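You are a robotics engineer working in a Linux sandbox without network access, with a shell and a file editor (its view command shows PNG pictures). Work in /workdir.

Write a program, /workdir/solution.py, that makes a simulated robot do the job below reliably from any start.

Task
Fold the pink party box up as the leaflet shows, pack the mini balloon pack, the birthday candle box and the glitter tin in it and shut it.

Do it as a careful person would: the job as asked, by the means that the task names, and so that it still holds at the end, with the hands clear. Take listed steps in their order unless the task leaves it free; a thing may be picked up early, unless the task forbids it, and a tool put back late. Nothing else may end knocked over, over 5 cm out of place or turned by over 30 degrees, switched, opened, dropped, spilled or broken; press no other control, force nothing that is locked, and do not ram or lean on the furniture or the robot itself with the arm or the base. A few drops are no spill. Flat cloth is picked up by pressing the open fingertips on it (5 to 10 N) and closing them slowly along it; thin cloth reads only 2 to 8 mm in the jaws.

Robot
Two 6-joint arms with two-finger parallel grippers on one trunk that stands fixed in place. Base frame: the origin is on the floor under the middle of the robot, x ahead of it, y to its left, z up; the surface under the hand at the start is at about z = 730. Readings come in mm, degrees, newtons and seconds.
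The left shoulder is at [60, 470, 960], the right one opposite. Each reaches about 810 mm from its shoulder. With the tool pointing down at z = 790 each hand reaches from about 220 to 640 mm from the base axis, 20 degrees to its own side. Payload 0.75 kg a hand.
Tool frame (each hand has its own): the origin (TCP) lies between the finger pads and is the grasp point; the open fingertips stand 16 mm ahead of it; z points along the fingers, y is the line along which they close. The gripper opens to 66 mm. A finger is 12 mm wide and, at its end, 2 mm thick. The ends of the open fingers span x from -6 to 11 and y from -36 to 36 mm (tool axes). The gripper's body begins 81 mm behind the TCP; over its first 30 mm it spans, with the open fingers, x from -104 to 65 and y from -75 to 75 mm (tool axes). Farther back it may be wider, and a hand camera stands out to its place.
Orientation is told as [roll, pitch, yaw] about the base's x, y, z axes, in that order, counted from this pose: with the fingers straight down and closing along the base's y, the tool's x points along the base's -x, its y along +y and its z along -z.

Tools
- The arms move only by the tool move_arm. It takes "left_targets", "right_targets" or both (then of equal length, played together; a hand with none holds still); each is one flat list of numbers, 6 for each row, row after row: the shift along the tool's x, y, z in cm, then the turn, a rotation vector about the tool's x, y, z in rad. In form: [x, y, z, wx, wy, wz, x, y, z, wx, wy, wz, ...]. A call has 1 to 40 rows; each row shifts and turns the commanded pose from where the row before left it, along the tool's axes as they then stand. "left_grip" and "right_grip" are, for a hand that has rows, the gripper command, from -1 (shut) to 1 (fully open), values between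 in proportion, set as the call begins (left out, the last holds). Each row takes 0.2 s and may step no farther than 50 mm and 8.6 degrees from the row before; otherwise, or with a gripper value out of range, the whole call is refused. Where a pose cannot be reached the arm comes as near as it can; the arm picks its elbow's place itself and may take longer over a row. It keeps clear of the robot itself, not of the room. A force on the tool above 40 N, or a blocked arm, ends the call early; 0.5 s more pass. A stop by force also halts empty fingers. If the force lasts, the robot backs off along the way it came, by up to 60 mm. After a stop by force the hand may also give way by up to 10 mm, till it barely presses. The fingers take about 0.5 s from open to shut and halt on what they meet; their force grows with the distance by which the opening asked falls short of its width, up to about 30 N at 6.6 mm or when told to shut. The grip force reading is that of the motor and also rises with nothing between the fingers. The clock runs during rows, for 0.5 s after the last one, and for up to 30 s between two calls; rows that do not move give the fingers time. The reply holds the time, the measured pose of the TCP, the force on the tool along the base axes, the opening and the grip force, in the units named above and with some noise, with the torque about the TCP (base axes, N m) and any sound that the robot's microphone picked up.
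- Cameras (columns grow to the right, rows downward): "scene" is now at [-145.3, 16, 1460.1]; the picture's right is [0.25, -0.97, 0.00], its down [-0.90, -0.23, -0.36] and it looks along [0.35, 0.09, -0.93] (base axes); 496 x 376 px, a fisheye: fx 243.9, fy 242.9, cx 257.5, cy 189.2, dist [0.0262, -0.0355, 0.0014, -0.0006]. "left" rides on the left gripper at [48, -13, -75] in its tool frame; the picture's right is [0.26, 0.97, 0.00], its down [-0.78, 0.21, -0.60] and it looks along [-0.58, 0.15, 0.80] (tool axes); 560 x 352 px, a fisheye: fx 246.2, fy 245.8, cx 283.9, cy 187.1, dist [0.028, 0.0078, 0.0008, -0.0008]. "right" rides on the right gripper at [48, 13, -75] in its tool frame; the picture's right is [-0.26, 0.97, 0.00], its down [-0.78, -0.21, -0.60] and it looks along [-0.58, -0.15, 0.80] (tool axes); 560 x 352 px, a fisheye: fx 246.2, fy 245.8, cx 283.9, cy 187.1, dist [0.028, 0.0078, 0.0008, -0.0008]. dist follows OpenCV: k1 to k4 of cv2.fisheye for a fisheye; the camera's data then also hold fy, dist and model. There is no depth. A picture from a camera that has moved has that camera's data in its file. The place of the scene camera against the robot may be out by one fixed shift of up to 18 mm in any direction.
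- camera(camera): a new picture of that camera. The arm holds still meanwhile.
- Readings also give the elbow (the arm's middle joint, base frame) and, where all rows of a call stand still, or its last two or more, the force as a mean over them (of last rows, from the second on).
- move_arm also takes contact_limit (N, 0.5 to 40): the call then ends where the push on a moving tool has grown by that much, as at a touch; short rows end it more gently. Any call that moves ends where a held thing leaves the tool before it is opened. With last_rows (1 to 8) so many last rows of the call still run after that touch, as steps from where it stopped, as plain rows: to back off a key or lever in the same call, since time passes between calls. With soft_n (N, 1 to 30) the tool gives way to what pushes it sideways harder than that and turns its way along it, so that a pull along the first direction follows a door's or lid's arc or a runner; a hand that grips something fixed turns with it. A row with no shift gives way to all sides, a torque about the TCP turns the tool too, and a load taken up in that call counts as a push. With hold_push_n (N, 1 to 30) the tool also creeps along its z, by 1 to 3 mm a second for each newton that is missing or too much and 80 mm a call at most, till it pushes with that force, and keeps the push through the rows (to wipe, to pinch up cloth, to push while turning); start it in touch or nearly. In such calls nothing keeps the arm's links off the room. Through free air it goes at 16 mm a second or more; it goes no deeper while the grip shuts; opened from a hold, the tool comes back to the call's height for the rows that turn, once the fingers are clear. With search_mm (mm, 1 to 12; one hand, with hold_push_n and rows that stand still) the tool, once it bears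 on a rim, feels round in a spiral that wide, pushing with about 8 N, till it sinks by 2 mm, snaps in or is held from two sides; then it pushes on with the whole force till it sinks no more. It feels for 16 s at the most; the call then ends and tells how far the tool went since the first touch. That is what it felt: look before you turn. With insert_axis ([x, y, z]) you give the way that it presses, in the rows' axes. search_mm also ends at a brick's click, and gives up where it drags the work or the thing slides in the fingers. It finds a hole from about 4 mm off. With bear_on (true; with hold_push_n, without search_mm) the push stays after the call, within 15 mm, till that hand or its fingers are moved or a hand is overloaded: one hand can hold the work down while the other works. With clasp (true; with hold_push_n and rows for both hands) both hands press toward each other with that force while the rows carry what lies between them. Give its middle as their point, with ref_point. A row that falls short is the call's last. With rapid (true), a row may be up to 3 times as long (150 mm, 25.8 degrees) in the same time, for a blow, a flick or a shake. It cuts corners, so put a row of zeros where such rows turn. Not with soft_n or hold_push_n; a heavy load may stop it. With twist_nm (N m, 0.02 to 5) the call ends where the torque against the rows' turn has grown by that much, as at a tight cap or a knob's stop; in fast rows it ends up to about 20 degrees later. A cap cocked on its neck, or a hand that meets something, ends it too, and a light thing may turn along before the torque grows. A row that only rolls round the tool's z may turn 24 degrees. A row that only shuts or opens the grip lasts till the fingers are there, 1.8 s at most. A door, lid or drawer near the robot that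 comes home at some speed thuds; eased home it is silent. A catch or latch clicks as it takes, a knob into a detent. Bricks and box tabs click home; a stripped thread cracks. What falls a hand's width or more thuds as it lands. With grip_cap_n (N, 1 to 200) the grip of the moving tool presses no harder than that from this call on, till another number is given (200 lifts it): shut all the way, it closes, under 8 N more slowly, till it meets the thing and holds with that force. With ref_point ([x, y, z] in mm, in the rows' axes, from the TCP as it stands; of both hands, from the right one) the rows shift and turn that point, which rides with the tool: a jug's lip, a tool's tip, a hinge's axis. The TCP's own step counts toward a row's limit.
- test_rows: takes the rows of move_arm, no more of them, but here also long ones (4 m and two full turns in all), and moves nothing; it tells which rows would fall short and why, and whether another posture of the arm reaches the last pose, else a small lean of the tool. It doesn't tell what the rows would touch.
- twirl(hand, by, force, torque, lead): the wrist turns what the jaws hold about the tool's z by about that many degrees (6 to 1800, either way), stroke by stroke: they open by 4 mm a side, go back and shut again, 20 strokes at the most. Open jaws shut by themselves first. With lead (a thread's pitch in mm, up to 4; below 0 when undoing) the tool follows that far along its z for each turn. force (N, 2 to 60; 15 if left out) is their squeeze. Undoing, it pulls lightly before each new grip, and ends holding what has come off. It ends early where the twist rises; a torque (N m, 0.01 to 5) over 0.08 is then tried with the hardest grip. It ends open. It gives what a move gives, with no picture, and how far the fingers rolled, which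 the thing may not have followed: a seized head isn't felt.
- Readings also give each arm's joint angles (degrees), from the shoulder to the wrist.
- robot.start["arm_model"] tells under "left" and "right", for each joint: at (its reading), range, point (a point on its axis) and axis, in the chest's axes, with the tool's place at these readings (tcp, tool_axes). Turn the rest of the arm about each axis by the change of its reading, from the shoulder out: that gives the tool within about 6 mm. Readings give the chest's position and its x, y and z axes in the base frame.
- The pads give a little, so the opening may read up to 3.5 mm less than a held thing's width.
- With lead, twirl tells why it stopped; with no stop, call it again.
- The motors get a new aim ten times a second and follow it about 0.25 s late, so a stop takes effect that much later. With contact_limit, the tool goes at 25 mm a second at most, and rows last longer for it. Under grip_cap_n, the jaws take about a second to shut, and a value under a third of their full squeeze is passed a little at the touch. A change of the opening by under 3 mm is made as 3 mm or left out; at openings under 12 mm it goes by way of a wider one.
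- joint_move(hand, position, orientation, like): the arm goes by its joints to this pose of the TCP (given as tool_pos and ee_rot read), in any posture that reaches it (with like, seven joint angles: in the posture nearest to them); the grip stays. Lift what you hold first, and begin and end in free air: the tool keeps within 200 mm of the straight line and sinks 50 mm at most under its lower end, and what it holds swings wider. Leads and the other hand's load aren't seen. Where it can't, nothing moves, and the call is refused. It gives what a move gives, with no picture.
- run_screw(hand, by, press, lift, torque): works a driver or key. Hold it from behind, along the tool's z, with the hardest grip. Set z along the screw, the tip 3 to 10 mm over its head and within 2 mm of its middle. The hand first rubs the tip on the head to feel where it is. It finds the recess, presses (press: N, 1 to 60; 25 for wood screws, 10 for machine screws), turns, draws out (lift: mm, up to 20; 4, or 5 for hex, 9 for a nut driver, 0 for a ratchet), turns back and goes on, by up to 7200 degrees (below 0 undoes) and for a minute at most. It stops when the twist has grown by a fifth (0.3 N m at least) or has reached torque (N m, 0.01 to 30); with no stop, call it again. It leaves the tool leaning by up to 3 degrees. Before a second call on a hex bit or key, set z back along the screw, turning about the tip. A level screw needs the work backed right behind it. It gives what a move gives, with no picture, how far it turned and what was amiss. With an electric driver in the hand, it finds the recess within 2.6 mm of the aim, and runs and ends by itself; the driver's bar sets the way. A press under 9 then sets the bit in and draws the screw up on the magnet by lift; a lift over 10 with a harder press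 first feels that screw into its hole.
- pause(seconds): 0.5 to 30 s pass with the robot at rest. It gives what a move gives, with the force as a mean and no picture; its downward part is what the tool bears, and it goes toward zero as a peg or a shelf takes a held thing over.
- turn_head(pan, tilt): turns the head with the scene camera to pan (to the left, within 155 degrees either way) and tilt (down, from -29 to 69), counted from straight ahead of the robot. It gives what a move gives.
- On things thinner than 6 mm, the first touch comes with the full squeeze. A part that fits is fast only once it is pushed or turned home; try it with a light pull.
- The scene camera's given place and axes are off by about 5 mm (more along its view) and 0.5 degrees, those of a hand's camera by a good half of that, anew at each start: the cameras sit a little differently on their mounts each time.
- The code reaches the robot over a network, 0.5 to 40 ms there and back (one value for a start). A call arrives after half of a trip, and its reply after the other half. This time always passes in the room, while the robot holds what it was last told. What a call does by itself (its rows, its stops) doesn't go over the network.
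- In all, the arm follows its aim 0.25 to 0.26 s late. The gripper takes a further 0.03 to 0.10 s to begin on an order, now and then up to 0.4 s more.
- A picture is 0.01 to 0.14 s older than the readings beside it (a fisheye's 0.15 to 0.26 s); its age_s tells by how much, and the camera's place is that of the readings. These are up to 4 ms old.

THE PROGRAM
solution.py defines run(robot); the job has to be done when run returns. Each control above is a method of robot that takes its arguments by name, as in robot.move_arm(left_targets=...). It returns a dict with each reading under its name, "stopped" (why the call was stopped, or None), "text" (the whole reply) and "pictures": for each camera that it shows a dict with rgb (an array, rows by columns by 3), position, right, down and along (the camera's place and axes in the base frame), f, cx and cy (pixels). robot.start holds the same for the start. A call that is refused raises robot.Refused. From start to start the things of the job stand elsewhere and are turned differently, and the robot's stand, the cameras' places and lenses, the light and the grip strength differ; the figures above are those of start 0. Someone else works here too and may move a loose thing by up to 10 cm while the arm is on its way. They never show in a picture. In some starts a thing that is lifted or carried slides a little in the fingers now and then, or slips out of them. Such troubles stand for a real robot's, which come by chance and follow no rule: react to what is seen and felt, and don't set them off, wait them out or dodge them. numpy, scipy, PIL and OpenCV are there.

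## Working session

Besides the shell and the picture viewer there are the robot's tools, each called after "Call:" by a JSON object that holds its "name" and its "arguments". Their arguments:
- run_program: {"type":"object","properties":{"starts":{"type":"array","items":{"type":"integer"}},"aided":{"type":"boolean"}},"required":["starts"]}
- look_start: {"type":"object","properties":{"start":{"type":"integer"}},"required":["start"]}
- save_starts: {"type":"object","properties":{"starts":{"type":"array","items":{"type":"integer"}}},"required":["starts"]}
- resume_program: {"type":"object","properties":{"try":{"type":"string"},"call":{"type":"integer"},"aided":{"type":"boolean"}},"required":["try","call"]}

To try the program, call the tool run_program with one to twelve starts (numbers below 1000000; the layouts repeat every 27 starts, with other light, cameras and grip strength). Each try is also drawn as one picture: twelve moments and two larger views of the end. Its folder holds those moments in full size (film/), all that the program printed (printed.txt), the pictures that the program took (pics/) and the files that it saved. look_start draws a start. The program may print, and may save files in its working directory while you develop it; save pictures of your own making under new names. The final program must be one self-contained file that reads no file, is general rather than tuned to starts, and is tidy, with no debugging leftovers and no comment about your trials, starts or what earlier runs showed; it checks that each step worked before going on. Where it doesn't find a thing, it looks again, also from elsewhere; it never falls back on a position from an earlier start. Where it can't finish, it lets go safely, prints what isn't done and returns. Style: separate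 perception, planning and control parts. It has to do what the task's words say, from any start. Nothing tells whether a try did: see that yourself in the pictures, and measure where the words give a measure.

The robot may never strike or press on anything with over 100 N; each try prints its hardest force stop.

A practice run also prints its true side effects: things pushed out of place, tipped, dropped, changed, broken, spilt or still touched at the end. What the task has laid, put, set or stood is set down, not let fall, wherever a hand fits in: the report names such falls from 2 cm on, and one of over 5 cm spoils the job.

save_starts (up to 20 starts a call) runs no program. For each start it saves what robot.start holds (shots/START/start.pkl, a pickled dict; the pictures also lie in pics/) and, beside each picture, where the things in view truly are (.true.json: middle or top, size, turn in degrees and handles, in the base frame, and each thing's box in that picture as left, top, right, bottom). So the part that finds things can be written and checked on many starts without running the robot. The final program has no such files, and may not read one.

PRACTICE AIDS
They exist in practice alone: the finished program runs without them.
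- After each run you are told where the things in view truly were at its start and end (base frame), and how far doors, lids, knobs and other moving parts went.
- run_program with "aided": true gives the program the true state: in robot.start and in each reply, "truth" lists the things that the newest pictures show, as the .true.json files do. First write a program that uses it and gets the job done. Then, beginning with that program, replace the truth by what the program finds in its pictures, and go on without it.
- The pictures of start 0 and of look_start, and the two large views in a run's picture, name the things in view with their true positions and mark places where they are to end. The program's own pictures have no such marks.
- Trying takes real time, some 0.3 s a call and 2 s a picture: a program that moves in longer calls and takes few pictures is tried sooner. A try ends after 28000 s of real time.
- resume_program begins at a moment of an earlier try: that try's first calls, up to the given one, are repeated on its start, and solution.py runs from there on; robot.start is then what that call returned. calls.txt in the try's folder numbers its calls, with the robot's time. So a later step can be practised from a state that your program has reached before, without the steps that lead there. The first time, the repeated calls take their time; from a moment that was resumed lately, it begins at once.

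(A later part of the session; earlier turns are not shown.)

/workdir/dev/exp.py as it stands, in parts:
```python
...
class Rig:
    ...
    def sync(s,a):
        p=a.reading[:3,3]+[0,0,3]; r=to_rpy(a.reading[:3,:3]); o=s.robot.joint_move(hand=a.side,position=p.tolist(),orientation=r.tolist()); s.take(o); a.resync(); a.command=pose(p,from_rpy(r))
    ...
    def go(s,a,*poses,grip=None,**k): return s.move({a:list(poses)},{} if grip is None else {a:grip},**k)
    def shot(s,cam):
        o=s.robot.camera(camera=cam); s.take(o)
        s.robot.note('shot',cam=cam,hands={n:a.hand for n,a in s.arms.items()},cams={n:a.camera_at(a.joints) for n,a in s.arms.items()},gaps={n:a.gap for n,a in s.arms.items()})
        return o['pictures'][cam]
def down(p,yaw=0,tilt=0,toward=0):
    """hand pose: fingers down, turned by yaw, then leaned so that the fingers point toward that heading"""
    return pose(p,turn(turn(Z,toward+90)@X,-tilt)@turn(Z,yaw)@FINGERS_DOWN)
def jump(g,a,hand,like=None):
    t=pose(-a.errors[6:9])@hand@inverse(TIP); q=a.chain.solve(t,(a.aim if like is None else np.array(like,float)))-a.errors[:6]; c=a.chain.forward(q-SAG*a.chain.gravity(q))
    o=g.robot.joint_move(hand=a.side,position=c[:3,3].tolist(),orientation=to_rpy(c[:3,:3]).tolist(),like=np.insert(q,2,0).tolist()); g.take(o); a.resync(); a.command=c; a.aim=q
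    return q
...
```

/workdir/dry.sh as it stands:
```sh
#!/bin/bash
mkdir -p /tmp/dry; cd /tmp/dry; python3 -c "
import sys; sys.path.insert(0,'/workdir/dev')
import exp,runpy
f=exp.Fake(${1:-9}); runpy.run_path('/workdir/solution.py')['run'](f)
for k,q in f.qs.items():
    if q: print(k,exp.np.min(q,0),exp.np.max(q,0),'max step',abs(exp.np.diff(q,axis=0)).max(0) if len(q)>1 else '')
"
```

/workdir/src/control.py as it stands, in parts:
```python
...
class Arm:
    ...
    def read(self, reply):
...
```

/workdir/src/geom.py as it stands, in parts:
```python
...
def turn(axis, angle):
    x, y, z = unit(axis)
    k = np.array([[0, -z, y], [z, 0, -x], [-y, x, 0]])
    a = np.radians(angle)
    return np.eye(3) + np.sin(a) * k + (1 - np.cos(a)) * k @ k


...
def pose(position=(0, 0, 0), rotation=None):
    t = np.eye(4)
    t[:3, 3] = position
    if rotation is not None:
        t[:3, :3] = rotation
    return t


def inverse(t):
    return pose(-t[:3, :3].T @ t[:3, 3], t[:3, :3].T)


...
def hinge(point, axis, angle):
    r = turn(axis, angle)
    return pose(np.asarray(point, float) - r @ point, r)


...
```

View /workdir/v/a.png

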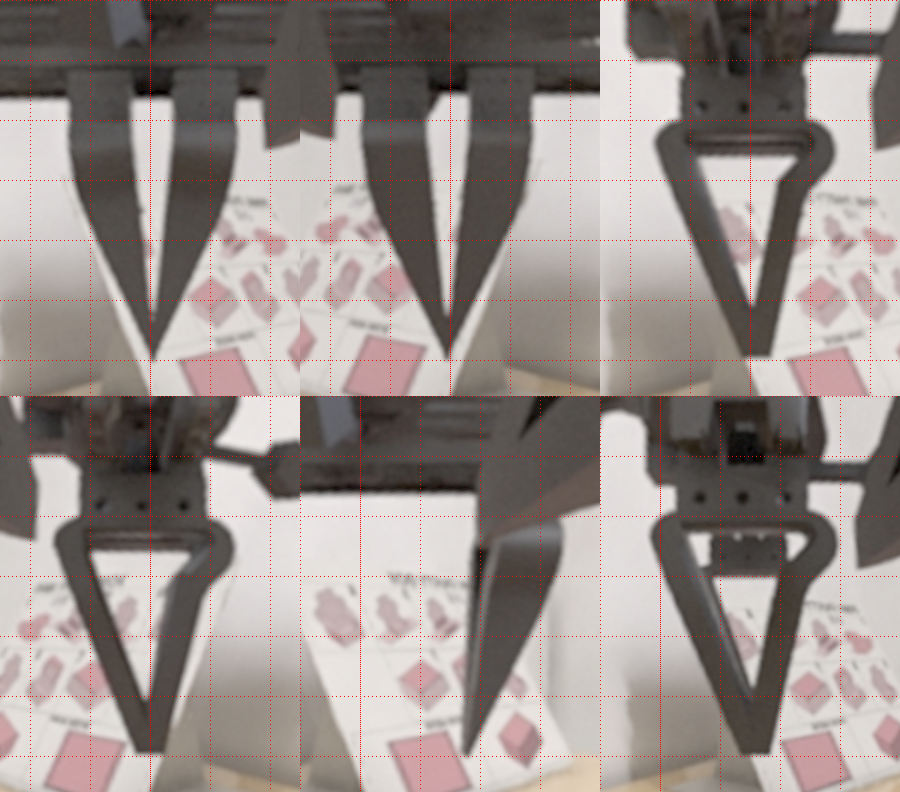

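```bash
cd /workdir
cat >> dev/exp.py <<'EOF'
def boxframe(g):
    t=g.T['box']; return pose(t['centre'][:2]+[730],turn(Z,t['yaw']+90))
def show(g,B,a,lab,*names):
    h=inverse(B)@a.hand; t=g.T.get('box',{})
    print(lab,'tip',h[:3,3],'gap',a.gap,'F',B[:3,:3].T@a.force,'|',' '.join('%s=%s'%(n,g.T[n]['now'] if n in g.T else '?') for n in names),'|',t.get('centre'),t.get('yaw'),t.get('tilt'))
EOF
cat > dev/sheet.py <<'EOF'
import sys,glob,cv2,numpy as np
run=sys.argv[1] if len(sys.argv)>1 and sys.argv[1]!='-' else sorted(glob.glob('/workdir/runs/*'))[-1]
cam=sys.argv[2] if len(sys.argv)>2 else '*'
fs=[f for f in sorted(glob.glob(run+'/pics/*_%s.png'%cam)) if not f.split('/')[-1].startswith('000')]
if len(sys.argv)>3: fs=eval('fs[%s]'%sys.argv[3]) if ':' in sys.argv[3] else [fs[int(i)] for i in sys.argv[3].split(',')]
cols=int(sys.argv[4]) if len(sys.argv)>4 else 3; sc=float(sys.argv[5]) if len(sys.argv)>5 else 0.8
ims=[]
for f in fs:
    im=cv2.imread(f)
    if 'scene' in f: im=cv2.resize(im[60:236,110:390],(560,352),interpolation=cv2.INTER_CUBIC)
    else: im=im[::-1,::-1].copy()
    im=cv2.resize(im,None,fx=sc,fy=sc,interpolation=cv2.INTER_AREA if sc<1 else cv2.INTER_CUBIC); cv2.putText(im,f.split('/')[-1][:5],(5,15),0,0.5,(0,255,255),1); ims.append(im)
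while len(ims)%cols: ims.append(ims[0]*0)
cv2.imwrite('/workdir/v/a.png',np.vstack([np.hstack(ims[i:i+cols]) for i in range(0,len(ims),cols)]))
EOF
cat > solution.py <<'EOF'
import sys; sys.path.insert(0,'/workdir/dev')
from exp import *
def run(robot):
    g=Rig(robot); L,R=g.L,g.R; g.sync(L); g.sync(R); B=boxframe(g)
    g.go(R,down([330,-200,950]))
    jump(g,R,down([290,0,830],85,60,85),[53,20,120,50,40,0]); g.shot('right')
    S=lambda l:show(g,B,L,l,'front wall')
    A=np.array([-47,30,3.])
    def H(a,dz=0,gap=66): return B@hinge(A,Y,a)@pose(A+[0,0,dz])@down([-gap/2,0,0],90)
    g.go(L,H(-2,60),H(-2,10),grip=66); S('above')
    g.go(L,H(-2,-1),speed=20); S('down'); g.shot('right')
    g.go(L,H(-2,-1,60),grip=0,grip_cap_n=4,still=5); S('pinch'); g.shot('right')
    for a in(10,25,45):
        g.go(L,H(a,-1,60),spin=15); S('roll%d'%a)
    g.shot('right')
    g.go(L,H(45,0,66),grip=66,still=2); S('open')
    g.go(L,H(45,0,66),still=5); S('open'); g.shot('right')
EOF
./dry.sh | tail -2
```

```text
left [29.8  7.5 87.2 -3.  22.4 37.9] [ 46.7  43.6 133.   20.9  81.2 134.6] max step [1.5 3.2 5.  5.1 3.7 8.5]
right [  44.4    7.6   73.1   -0.9   36.2 -152.7] [ 53.   29.7 117.8 126.1  94.9  51. ] max step [  8.6  22.1  19.1 127.   38.3 194.2]
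```

Call:
{"name": "run_program", "arguments": {"starts": [9], "aided": true}}

```text
start 9: the program ran to its end; ended at 21 s after 17 calls; force stops 0; side effects: partybox is still touched; picture: runs/011_start9/film.png
truly, at the start (base frame, mm): pink party box middle [358.0, 220.0, 731.0], turned -92.0 degrees; mini balloon pack middle [347.0, -141.0, 747.0], turned 90.0 degrees; pink party box inside top [362.0, 220.0, 733.0], turned -92.0 degrees; birthday candle box middle [517.0, -151.0, 747.0], turned 83.0 degrees; glitter tin middle [432.0, -146.0, 747.0], turned 86.0 degrees; pink party box back wall middle [437.0, 218.0, 731.0], turned to -0.0 degrees (shut 90.0, open 0.0); pink party box right back ear middle [433.0, 116.0, 731.0], turned to 0.0 degrees (shut 90.0, open 0.0); pink party box front wall middle [280.0, 222.0, 731.0], turned to 0.0 degrees (shut 90.0, open 0.0); pink party box right outer wall middle [355.0, 109.0, 731.0], turned to -0.0 degrees (shut 90.0, open 0.0); pink party box left back ear middle [439.0, 320.0, 731.0], turned to 0.0 degrees (shut 90.0, open 0.0); pink party box left outer wall middle [362.0, 331.0, 731.0], turned to -0.0 degrees (shut 90.0, open 0.0); pink party box lid middle [515.0, 215.0, 731.0], turned to -0.0 degrees (shut 90.0, open 0.0); pink party box right wall top middle [354.0, 78.0, 731.0], turned to -0.0 degrees (shut 90.0, open 0.0); pink party box right front ear middle [278.0, 120.0, 731.0], turned to -0.0 degrees (shut 90.0, open 0.0); pink party box left wall top middle [362.0, 362.0, 731.0], turned to -0.0 degrees (shut 90.0, open 0.0); pink party box right lid wing middle [513.0, 124.0, 731.0], turned to 0.0 degrees (shut 90.0, open 0.0)
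truly, at the end (base frame, mm): pink party box middle [359.0, 216.0, 731.0], turned -91.0 degrees; mini balloon pack middle [347.0, -141.0, 747.0], turned 90.0 degrees; pink party box inside top [363.0, 216.0, 733.0], turned -91.0 degrees; birthday candle box middle [517.0, -151.0, 747.0], turned 83.0 degrees; glitter tin middle [432.0, -146.0, 747.0], turned 86.0 degrees; pink party box front wall middle [281.0, 218.0, 732.0], turned to 0.2 degrees (shut 90.0, open 0.0); pink party box left front ear middle [284.0, 320.0, 732.0], turned to 0.0 degrees (shut 90.0, open 0.0); pink party box left outer wall middle [361.0, 327.0, 732.0], turned to 0.1 degrees (shut 90.0, open 0.0); pink party box left wall top middle [362.0, 358.0, 732.0], turned to -0.0 degrees (shut 90.0, open 0.0); pink party box right inner wall middle [356.0, 44.0, 732.0], turned to -0.0 degrees (shut 90.0, open 0.0); pink party box right front ear middle [280.0, 115.0, 732.0], turned to 0.0 degrees (shut 90.0, open 0.0); pink party box back wall middle [438.0, 215.0, 732.0], turned to 0.0 degrees (shut 90.0, open 0.0); pink party box left inner wall middle [362.0, 388.0, 732.0], turned to -0.0 degrees (shut 90.0, open 0.0); pink party box right wall top middle [357.0, 74.0, 732.0], turned to -0.0 degrees (shut 90.0, open 0.0); pink party box left back ear middle [439.0, 317.0, 732.0], turned to 0.1 degrees (shut 90.0, open 0.0); pink party box right outer wall middle [357.0, 105.0, 732.0], turned to 0.1 degrees (shut 90.0, open 0.0)
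truly, parts that move: pink party box back wall turns from 90 (shut) to 0 (open) degrees: -0 at the start, -0 to -0 on the way, 0 at the end; pink party box right back ear turns from 90 (shut) to 0 (open) degrees: 0 at the start, 0 to 0 on the way, 0 at the end; pink party box front wall turns from 90 (shut) to 0 (open) degrees: 0 at the start, 0 to 0.2 on the way, 0.2 at the end; pink party box right outer wall turns from 90 (shut) to 0 (open) degrees: -0 at the start, -0 to 0.1 on the way, 0.1 at the end; pink party box left back ear turns from 90 (shut) to 0 (open) degrees: 0 at the start, 0 to 0.1 on the way, 0.1 at the end; pink party box left outer wall turns from 90 (shut) to 0 (open) degrees: -0 at the start, -0 to 0.1 on the way, 0.1 at the end; pink party box lid turns from 90 (shut) to 0 (open) degrees: -0 at the start, -0 to -0 on the way, -0 at the end; pink party box right wall top turns from 90 (shut) to 0 (open) degrees: -0 at the start, -0 to -0 on the way, -0 at the end
above tip [-82.4  32.3  10.8] gap 66.0 F [-1.2  0.2  3.4] | front wall=0.0 | [358.0, 220.0, 731.0] -92.0 0
down tip [-82.1  33.    2.4] gap 65.1 F [-5.   4.  11.2] | front wall=0.1 | [359.0, 220.0, 731.0] -92.0 0
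pinch tip [-75.7  31.1   2.2] gap 53.7 F [-7.5  5.7 12.1] | front wall=0.2 | [362.0, 217.0, 732.0] -92.0 0
roll10 tip [-75.   28.6   7.6] gap 40.2 F [-3.8  3.1  4.6] | front wall=0.0 | [359.0, 216.0, 732.0] -91.0 0
roll25 tip [-74.1  29.2  15.1] gap 14.1 F [-6.6  3.3  3. ] | front wall=0.0 | [359.0, 216.0, 732.0] -91.0 0
roll45 tip [-69.1  29.1  24. ] gap 0.0 F [-7.5  3.3  4.6] | front wall=0.0 | [359.0, 216.0, 732.0] -91.0 0
open tip [-72.   29.   28.8] gap 65.7 F [ 6.1 -4.  -2.1] | front wall=0.2 | [359.0, 216.0, 731.0] -91.0 0
open tip [-72.   29.   28.8] gap 65.7 F [ 6.7 -4.4 -3.4] | front wall=0.2 | [359.0, 216.0, 731.0] -91.0 0
```

```bash
cd /workdir; python3 dev/sheet.py - right 1: 2 1.1
```

```text
(no output)
```

View /workdir/v/a.png

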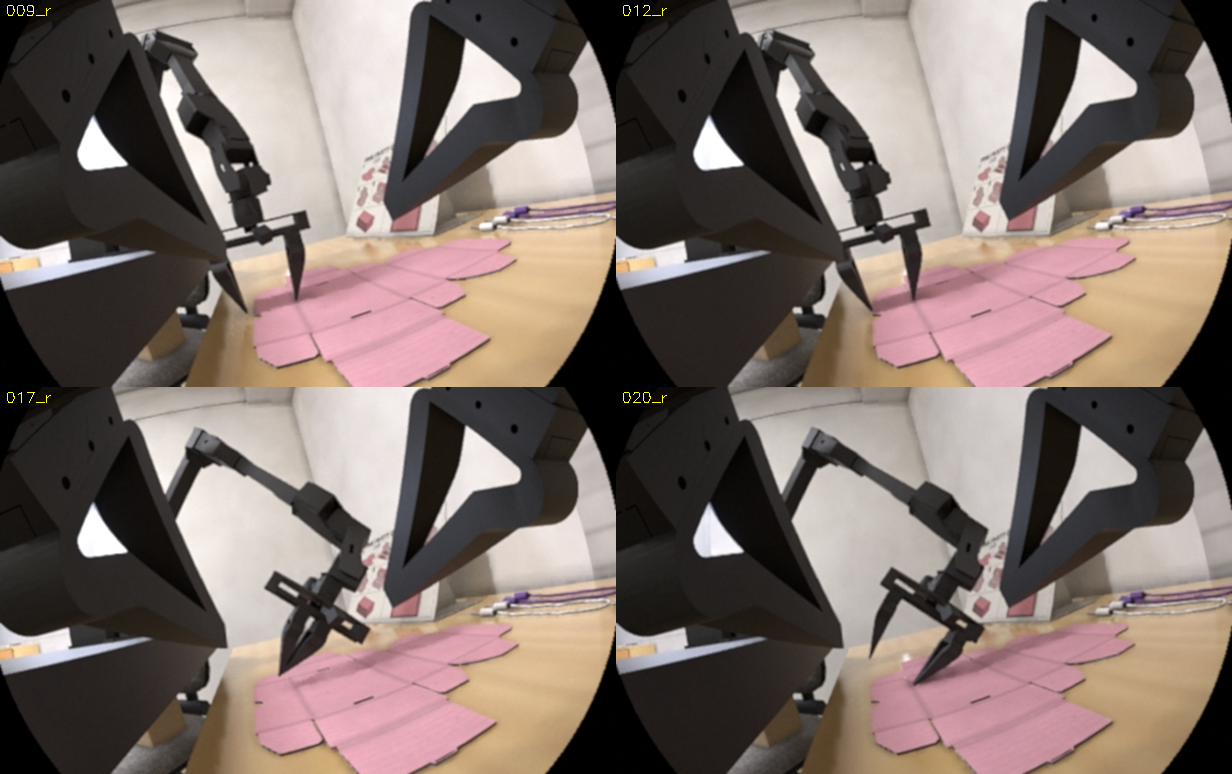

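```bash
cd /workdir; cat > solution.py <<'EOF'
import sys; sys.path.insert(0,'/workdir/dev')
from exp import *
def run(robot):
    g=Rig(robot); L,R=g.L,g.R; g.sync(L); g.sync(R); B=boxframe(g)
    g.go(R,down([330,-200,950]))
    jump(g,R,down([300,20,800],85,55,85),[53,29,117,126,40,-150]); g.shot('right')
    A=np.array([-44,30,3.])
    for over,cap,gap in [(-3,2,0),(-3,200,60),(-4,4,0),(-2,1,0)]:
        B=boxframe(g); print('--',over,cap,gap)
        S=lambda l:show(g,B,L,l,'front wall')
        def H(a,dz=0,gap=66): return B@hinge(A,Y,a)@pose(A+[0,0,dz])@down([-gap/2,0,0],90)
        g.go(L,H(-2.3,30),H(-2.3,8),grip=66,grip_cap_n=200)
        g.go(L,H(-2.3,over),speed=20); S('down')
        g.go(L,H(-2.3,over,63),grip=gap,grip_cap_n=cap,still=3); S('pinch')
        for a in(5,20,45):
            g.go(L,H(a,over,63),spin=20); S('roll%d'%a)
            if g.T['front wall']['now']<2: break
        g.shot('right')
        ok=g.T['front wall']['now']>20
        g.go(L,H(a,0,66),grip=66,still=2); S('open')
        if ok:
            g.go(L,H(a,0,66),still=8); S('open'); g.shot('right'); break
EOF
./dry.sh | tail -1
```

```text
right [  44.4    7.6   73.1   -0.9   30.1 -145.9] [ 54.4  35.3 110.1 120.1  94.9  51. ] max step [ 10.   27.7  11.5 121.   44.3 187.4]
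```

Call:
{"name": "run_program", "arguments": {"starts": [9], "aided": true}}

```text
start 9: the program ran to its end; ended at 39 s after 32 calls; force stops 0; side effects: none; picture: runs/012_start9/film.png
truly, at the start (base frame, mm): pink party box middle [358.0, 220.0, 731.0], turned -92.0 degrees; mini balloon pack middle [347.0, -141.0, 747.0], turned 90.0 degrees; pink party box inside top [362.0, 220.0, 733.0], turned -92.0 degrees; birthday candle box middle [517.0, -151.0, 747.0], turned 83.0 degrees; glitter tin middle [432.0, -146.0, 747.0], turned 86.0 degrees; pink party box back wall middle [437.0, 218.0, 731.0], turned to -0.0 degrees (shut 90.0, open 0.0); pink party box right back ear middle [433.0, 116.0, 731.0], turned to 0.0 degrees (shut 90.0, open 0.0); pink party box front wall middle [280.0, 222.0, 731.0], turned to 0.0 degrees (shut 90.0, open 0.0); pink party box right outer wall middle [355.0, 109.0, 731.0], turned to -0.0 degrees (shut 90.0, open 0.0); pink party box left back ear middle [439.0, 320.0, 731.0], turned to 0.0 degrees (shut 90.0, open 0.0); pink party box left outer wall middle [362.0, 331.0, 731.0], turned to -0.0 degrees (shut 90.0, open 0.0); pink party box lid middle [515.0, 215.0, 731.0], turned to -0.0 degrees (shut 90.0, open 0.0); pink party box right wall top middle [354.0, 78.0, 731.0], turned to -0.0 degrees (shut 90.0, open 0.0); pink party box right front ear middle [278.0, 120.0, 731.0], turned to -0.0 degrees (shut 90.0, open 0.0); pink party box left wall top middle [362.0, 362.0, 731.0], turned to -0.0 degrees (shut 90.0, open 0.0); pink party box right lid wing middle [513.0, 124.0, 731.0], turned to 0.0 degrees (shut 90.0, open 0.0)
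truly, at the end (base frame, mm): pink party box middle [382.0, 210.0, 732.0], turned -92.0 degrees; mini balloon pack middle [347.0, -141.0, 747.0], turned 90.0 degrees; pink party box inside top [386.0, 209.0, 733.0], turned -92.0 degrees; birthday candle box middle [517.0, -151.0, 747.0], turned 83.0 degrees; glitter tin middle [432.0, -146.0, 747.0], turned 86.0 degrees; pink party box front wall middle [303.0, 212.0, 732.0], turned to 0.4 degrees (shut 90.0, open 0.0); pink party box left front ear middle [307.0, 314.0, 732.0], turned to 0.1 degrees (shut 90.0, open 0.0); pink party box left outer wall middle [385.0, 321.0, 732.0], turned to 0.3 degrees (shut 90.0, open 0.0); pink party box right inner wall middle [376.0, 38.0, 732.0], turned to -0.1 degrees (shut 90.0, open 0.0); pink party box right wall top middle [377.0, 68.0, 732.0], turned to -0.1 degrees (shut 90.0, open 0.0); pink party box right front ear middle [301.0, 110.0, 732.0], turned to 0.0 degrees (shut 90.0, open 0.0); pink party box left wall top middle [386.0, 351.0, 732.0], turned to 0.0 degrees (shut 90.0, open 0.0); pink party box right outer wall middle [378.0, 99.0, 732.0], turned to 0.2 degrees (shut 90.0, open 0.0); pink party box left inner wall middle [387.0, 381.0, 732.0], turned to 0.0 degrees (shut 90.0, open 0.0); pink party box back wall middle [461.0, 207.0, 732.0], turned to -0.0 degrees (shut 90.0, open 0.0); pink party box left back ear middle [462.0, 309.0, 732.0], turned to 0.0 degrees (shut 90.0, open 0.0)
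truly, parts that move: pink party box back wall turns from 90 (shut) to 0 (open) degrees: -0 at the start, -0 to -0 on the way, -0 at the end; pink party box right back ear turns from 90 (shut) to 0 (open) degrees: 0 at the start, 0 to 0 on the way, 0 at the end; pink party box front wall turns from 90 (shut) to 0 (open) degrees: 0 at the start, 0 to 8.6 on the way, 0.4 at the end; pink party box right outer wall turns from 90 (shut) to 0 (open) degrees: -0 at the start, -0 to 0.2 on the way, 0.2 at the end; pink party box left back ear turns from 90 (shut) to 0 (open) degrees: 0 at the start, 0 to 0 on the way, 0 at the end; pink party box left outer wall turns from 90 (shut) to 0 (open) degrees: -0 at the start, -0 to 0.4 on the way, 0.3 at the end; pink party box lid turns from 90 (shut) to 0 (open) degrees: -0 at the start, -0 to -0 on the way, -0 at the end; pink party box right wall top turns from 90 (shut) to 0 (open) degrees: -0 at the start, -0.1 to -0 on the way, -0.1 at the end
-- -3 2 0
down tip [-78.7  30.8   1.9] gap 64.8 F [-11.    8.3  23.9] | front wall=0.2 | [359.0, 220.0, 731.0] -92.0 0
pinch tip [-75.7  30.2   2. ] gap 59.4 F [-10.7   8.   21.6] | front wall=0.1 | [359.0, 219.0, 731.0] -92.0 0
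roll5 tip [-75.3  29.9   5.9] gap 59.1 F [-7.   6.5 14.3] | front wall=7.8 | [360.0, 219.0, 731.0] -91.0 0
roll20 tip [-72.7  30.2  11.5] gap 39.3 F [-3.8  2.4  3.5] | front wall=0.1 | [357.0, 219.0, 732.0] -91.0 0
open tip [-74.3  27.8  15.8] gap 65.7 F [ 2.6 -3.2 -1. ] | front wall=0.5 | [364.0, 217.0, 731.0] -91.0 0
-- -3 200 60
down tip [-79.1  31.9   1.8] gap 65.7 F [-11.   10.3  22.5] | front wall=0.5 | [365.0, 217.0, 731.0] -91.0 0
pinch tip [-76.2  30.6   2.3] gap 59.1 F [-9.8  7.1 18. ] | front wall=0.5 | [365.0, 216.0, 731.0] -91.0 0
roll5 tip [-75.1  29.8   6.2] gap 59.1 F [-7.6  6.3 11.4] | front wall=0.8 | [366.0, 215.0, 731.0] -92.0 0
open tip [-76.7  30.2   6.9] gap 66.0 F [ 5.4 -4.3 -4.3] | front wall=0.8 | [368.0, 215.0, 732.0] -92.0 0
-- -4 4 0
down tip [-78.3  30.9   2.3] gap 65.4 F [-11.3   9.4  21.5] | front wall=0.8 | [369.0, 214.0, 731.0] -91.0 0
pinch tip [-75.2  30.2   2. ] gap 59.7 F [-10.5   6.6  21.2] | front wall=0.7 | [370.0, 214.0, 731.0] -91.0 0
roll5 tip [-74.1  29.4   5.8] gap 59.4 F [-9.2  6.5 16.7] | front wall=8.6 | [371.0, 213.0, 731.0] -92.0 0
roll20 tip [-71.6  29.2  11.9] gap 42.9 F [-1.7  0.5  4.3] | front wall=0.1 | [368.0, 213.0, 731.0] -91.0 0
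open tip [-71.7  28.5  17.7] gap 65.7 F [ 4.4 -3.9 -4.6] | front wall=0.4 | [375.0, 212.0, 732.0] -92.0 0
-- -2 1 0
down tip [-78.1  30.7   2.2] gap 65.7 F [-9.5  7.4 15.6] | front wall=0.4 | [375.0, 212.0, 731.0] -92.0 0
pinch tip [-75.3  29.4   2.1] gap 60.0 F [-8.8  6.1 14. ] | front wall=0.3 | [376.0, 211.0, 731.0] -92.0 0
roll5 tip [-74.7  28.3   5.9] gap 55.8 F [-6.8  2.2  8.9] | front wall=6.8 | [379.0, 210.0, 731.0] -91.0 0
roll20 tip [-74.7  31.4  13.3] gap 32.7 F [-5.3  2.8  3.6] | front wall=0.1 | [378.0, 210.0, 732.0] -92.0 0
open tip [-75.3  30.9  17.1] gap 65.7 F [ 3.2 -2.9 -4.7] | front wall=0.4 | [382.0, 210.0, 732.0] -92.0 0
```

```bash
cd /workdir; python3 - <<'EOF'
s=open('solution.py').read()
s=s.replace("[(-3,2,0),(-3,200,60),(-4,4,0),(-2,1,0)]","[(-4,4,0),(-4,7,0),(-4,200,56)]").replace("in(5,20,45)","in(3,7,11,15,20,25,30,37,45)")
open('solution.py','w').write(s)
EOF
```

```text
(no output)
```

Call:
{"name": "run_program", "arguments": {"starts": [9], "aided": true}}

```text
start 9: the program ran to its end; ended at 47 s after 42 calls; force stops 1, the hardest at 40 N; side effects: none; picture: runs/013_start9/film.png
truly, at the start (base frame, mm): pink party box middle [358.0, 220.0, 731.0], turned -92.0 degrees; mini balloon pack middle [347.0, -141.0, 747.0], turned 90.0 degrees; pink party box inside top [362.0, 220.0, 733.0], turned -92.0 degrees; birthday candle box middle [517.0, -151.0, 747.0], turned 83.0 degrees; glitter tin middle [432.0, -146.0, 747.0], turned 86.0 degrees; pink party box back wall middle [437.0, 218.0, 731.0], turned to -0.0 degrees (shut 90.0, open 0.0); pink party box right back ear middle [433.0, 116.0, 731.0], turned to 0.0 degrees (shut 90.0, open 0.0); pink party box front wall middle [280.0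, 222.0, 731.0], turned to 0.0 degrees (shut 90.0, open 0.0); pink party box right outer wall middle [355.0, 109.0, 731.0], turned to -0.0 degrees (shut 90.0, open 0.0); pink party box left back ear middle [439.0, 320.0, 731.0], turned to 0.0 degrees (shut 90.0, open 0.0); pink party box left outer wall middle [362.0, 331.0, 731.0], turned to -0.0 degrees (shut 90.0, open 0.0); pink party box lid middle [515.0, 215.0, 731.0], turned to -0.0 degrees (shut 90.0, open 0.0); pink party box right wall top middle [354.0, 78.0, 731.0], turned to -0.0 degrees (shut 90.0, open 0.0); pink party box right front ear middle [278.0, 120.0, 731.0], turned to -0.0 degrees (shut 90.0, open 0.0); pink party box left wall top middle [362.0, 362.0, 731.0], turned to -0.0 degrees (shut 90.0, open 0.0); pink party box right lid wing middle [513.0, 124.0, 731.0], turned to 0.0 degrees (shut 90.0, open 0.0)
truly, at the end (base frame, mm): pink party box middle [369.0, 210.0, 732.0], turned -91.0 degrees; mini balloon pack middle [347.0, -141.0, 747.0], turned 90.0 degrees; pink party box inside top [373.0, 210.0, 733.0], turned -91.0 degrees; birthday candle box middle [517.0, -151.0, 747.0], turned 83.0 degrees; glitter tin middle [432.0, -146.0, 747.0], turned 86.0 degrees; pink party box front wall middle [290.0, 211.0, 735.0], turned to 6.6 degrees (shut 90.0, open 0.0); pink party box left front ear middle [292.0, 313.0, 735.0], turned to 0.0 degrees (shut 90.0, open 0.0); pink party box left outer wall middle [370.0, 321.0, 732.0], turned to 0.2 degrees (shut 90.0, open 0.0); pink party box right inner wall middle [367.0, 38.0, 732.0], turned to -0.0 degrees (shut 90.0, open 0.0); pink party box right wall top middle [368.0, 68.0, 732.0], turned to -0.1 degrees (shut 90.0, open 0.0);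 pink party box right front ear middle [291.0, 109.0, 734.0], turned to 0.0 degrees (shut 90.0, open 0.0); pink party box left wall top middle [370.0, 352.0, 732.0], turned to 0.0 degrees (shut 90.0, open 0.0); pink party box right outer wall middle [368.0, 99.0, 732.0], turned to 0.3 degrees (shut 90.0, open 0.0); pink party box back wall middle [448.0, 209.0, 732.0], turned to -0.0 degrees (shut 90.0, open 0.0); pink party box left inner wall middle [370.0, 382.0, 732.0], turned to -0.0 degrees (shut 90.0, open 0.0); pink party box left back ear middle [447.0, 312.0, 732.0], turned to 0.0 degrees (shut 90.0, open 0.0)
truly, parts that move: pink party box back wall turns from 90 (shut) to 0 (open) degrees: -0 at the start, -0 to -0 on the way, -0 at the end; pink party box right back ear turns from 90 (shut) to 0 (open) degrees: 0 at the start, 0 to 0 on the way, 0 at the end; pink party box front wall turns from 90 (shut) to 0 (open) degrees: 0 at the start, 0 to 23.7 on the way, 6.6 at the end; pink party box right outer wall turns from 90 (shut) to 0 (open) degrees: -0 at the start, -0 to 0.3 on the way, 0.3 at the end; pink party box left back ear turns from 90 (shut) to 0 (open) degrees: 0 at the start, 0 to 0 on the way, 0 at the end; pink party box left outer wall turns from 90 (shut) to 0 (open) degrees: -0 at the start, -0 to 0.3 on the way, 0.2 at the end; pink party box lid turns from 90 (shut) to 0 (open) degrees: -0 at the start, -0 to -0 on the way, -0 at the end; pink party box right wall top turns from 90 (shut) to 0 (open) degrees: -0 at the start, -0.1 to -0 on the way, -0.1 at the end
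.7 F [-9.1  8.2 19.1] | front wall=5.2 | [367.0, 214.0, 731.0] -91.0 0
roll7 tip [-72.9  30.2   7. ] gap 59.7 F [-7.9  7.8 16. ] | front wall=9.6 | [367.0, 214.0, 731.0] -91.0 0
roll11 tip [-72.7  30.    9.2] gap 59.4 F [-6.8  5.8 12.2] | front wall=14.0 | [367.0, 213.0, 731.0] -91.0 0
roll15 tip [-71.9  29.9  11.4] gap 59.1 F [-8.1  7.2 14.4] | front wall=18.4 | [367.0, 213.0, 731.0] -91.0 0
roll20 tip [-71.2  30.   13.8] gap 58.8 F [-6.6  5.2 11.8] | front wall=23.7 | [367.0, 213.0, 731.0] -91.0 0
roll25 tip [-69.9  29.2  14.4] gap 45.0 F [-0.5  1.3  3.4] | front wall=6.3 | [364.0, 213.0, 731.0] -91.0 0
roll30 tip [-73.3  28.8  17.2] gap 32.7 F [-7.3  2.6  3.1] | front wall=6.3 | [364.0, 213.0, 732.0] -91.0 0
roll37 tip [-72.3  29.6  19.8] gap 11.7 F [-7.1  3.4  3. ] | front wall=6.3 | [364.0, 213.0, 732.0] -91.0 0
roll45 tip [-69.7  29.2  23.7] gap 0.0 F [-8.   4.1  4.6] | front wall=6.3 | [364.0, 213.0, 732.0] -91.0 0
open tip [-69.3  29.1  28.5] gap 65.4 F [-1.1 -0.4 -4. ] | front wall=6.3 | [365.0, 213.0, 732.0] -91.0 0
-- -4 200 56
down tip [-76.2  30.6   1.9] gap 64.8 F [-8.4  9.1 23.1] | front wall=6.3 | [367.0, 212.0, 731.0] -91.0 0
STOP stopped in row 2 (left hand): the force on the tool passed its limit at 40 N (the readings are from after the stop); the commanded pose is now the mea
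pinch tip [-75.3  29.2   2.4] gap 57.6 F [ 1.2 -1.5  2.4] | front wall=6.6 | [367.0, 211.0, 732.0] -91.0 0
roll3 tip [-73.4  27.3   5.2] gap 60.6 F [-6.4  4.1  4.8] | front wall=6.6 | [369.0, 211.0, 732.0] -91.0 0
roll7 tip [-73.2  26.1   7.3] gap 60.9 F [-6.1  3.   3.6] | front wall=6.6 | [369.0, 210.0, 732.0] -91.0 0
roll11 tip [-73.6  26.6  10. ] gap 60.9 F [-6.7  3.3  3. ] | front wall=6.6 | [369.0, 210.0, 732.0] -91.0 0
roll15 tip [-72.2  26.3  11.5] gap 60.6 F [-5.8  4.2  4.9] | front wall=6.6 | [369.0, 210.0, 732.0] -91.0 0
roll20 tip [-71.9  27.   14.9] gap 60.9 F [-6.4  5.   2.7] | front wall=6.6 | [369.0, 210.0, 732.0] -91.0 0
roll25 tip [-71.2  27.7  17.5] gap 60.9 F [-7.5  2.9  2.7] | front wall=6.6 | [369.0, 210.0, 732.0] -91.0 0
roll30 tip [-70.6  27.4  20.2] gap 60.9 F [-7.1  4.3  3.6] | front wall=6.6 | [369.0, 210.0, 732.0] -91.0 0
roll37 tip [-68.7  27.8  24.6] gap 60.9 F [-7.3  4.1  3.7] | front wall=6.6 | [369.0, 210.0, 732.0] -91.0 0
roll45 tip [-66.2  28.8  28.1] gap 60.9 F [-7.6  3.4  3.6] | front wall=6.6 | [369.0, 210.0, 732.0] -91.0 0
open tip [-66.2  28.9  32.3] gap 65.7 F [-1.5  0.2 -5.3] | front wall=6.6 | [369.0, 210.0, 732.0] -91.0 0
```

```bash
cd /workdir; ls; wc -l src/*.py dev/*.py; cat solution.py; ls runs
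```

```text
dev
dry.sh
pics
runs
shots
solution.py
src
start0
v
   81 src/control.py
   84 src/geom.py
   67 src/kinematics.py
   46 dev/base.py
   37 dev/cal1.py
   33 dev/cal2.py
   35 dev/cal3.py
   17 dev/cam.py
  101 dev/exp.py
   55 dev/fit0.py
   71 dev/flat.py
   17 dev/geo.py
   24 dev/kin.py
   12 dev/rect.py
   14 dev/sheet.py
    9 dev/t1.py
    7 dev/t2.py
   16 dev/t3.py
   12 dev/t4.py
   16 dev/t5.py
  754 total
import sys; sys.path.insert(0,'/workdir/dev')
from exp import *
def run(robot):
    g=Rig(robot); L,R=g.L,g.R; g.sync(L); g.sync(R); B=boxframe(g)
    g.go(R,down([330,-200,950]))
    jump(g,R,down([300,20,800],85,55,85),[53,29,117,126,40,-150]); g.shot('right')
    A=np.array([-44,30,3.])
    for over,cap,gap in [(-4,4,0),(-4,7,0),(-4,200,56)]:
        B=boxframe(g); print('--',over,cap,gap)
        S=lambda l:show(g,B,L,l,'front wall')
        def H(a,dz=0,gap=66): return B@hinge(A,Y,a)@pose(A+[0,0,dz])@down([-gap/2,0,0],90)
        g.go(L,H(-2.3,30),H(-2.3,8),grip=66,grip_cap_n=200)
        g.go(L,H(-2.3,over),speed=20); S('down')
        g.go(L,H(-2.3,over,63),grip=gap,grip_cap_n=cap,still=3); S('pinch')
        for a in(3,7,11,15,20,25,30,37,45):
            g.go(L,H(a,over,63),spin=20); S('roll%d'%a)
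            if g.T['front wall']['now']<2: break
        g.shot('right')
        ok=g.T['front wall']['now']>20
        g.go(L,H(a,0,66),grip=66,still=2); S('open')
        if ok:
            g.go(L,H(a,0,66),still=8); S('open'); g.shot('right'); break
003_start0
004_start0
005_start0
006_start13
006_start9
007_start9
008_start13
008_start9
009_start9
010_start9
011_start9
012_start9
013_start9
```

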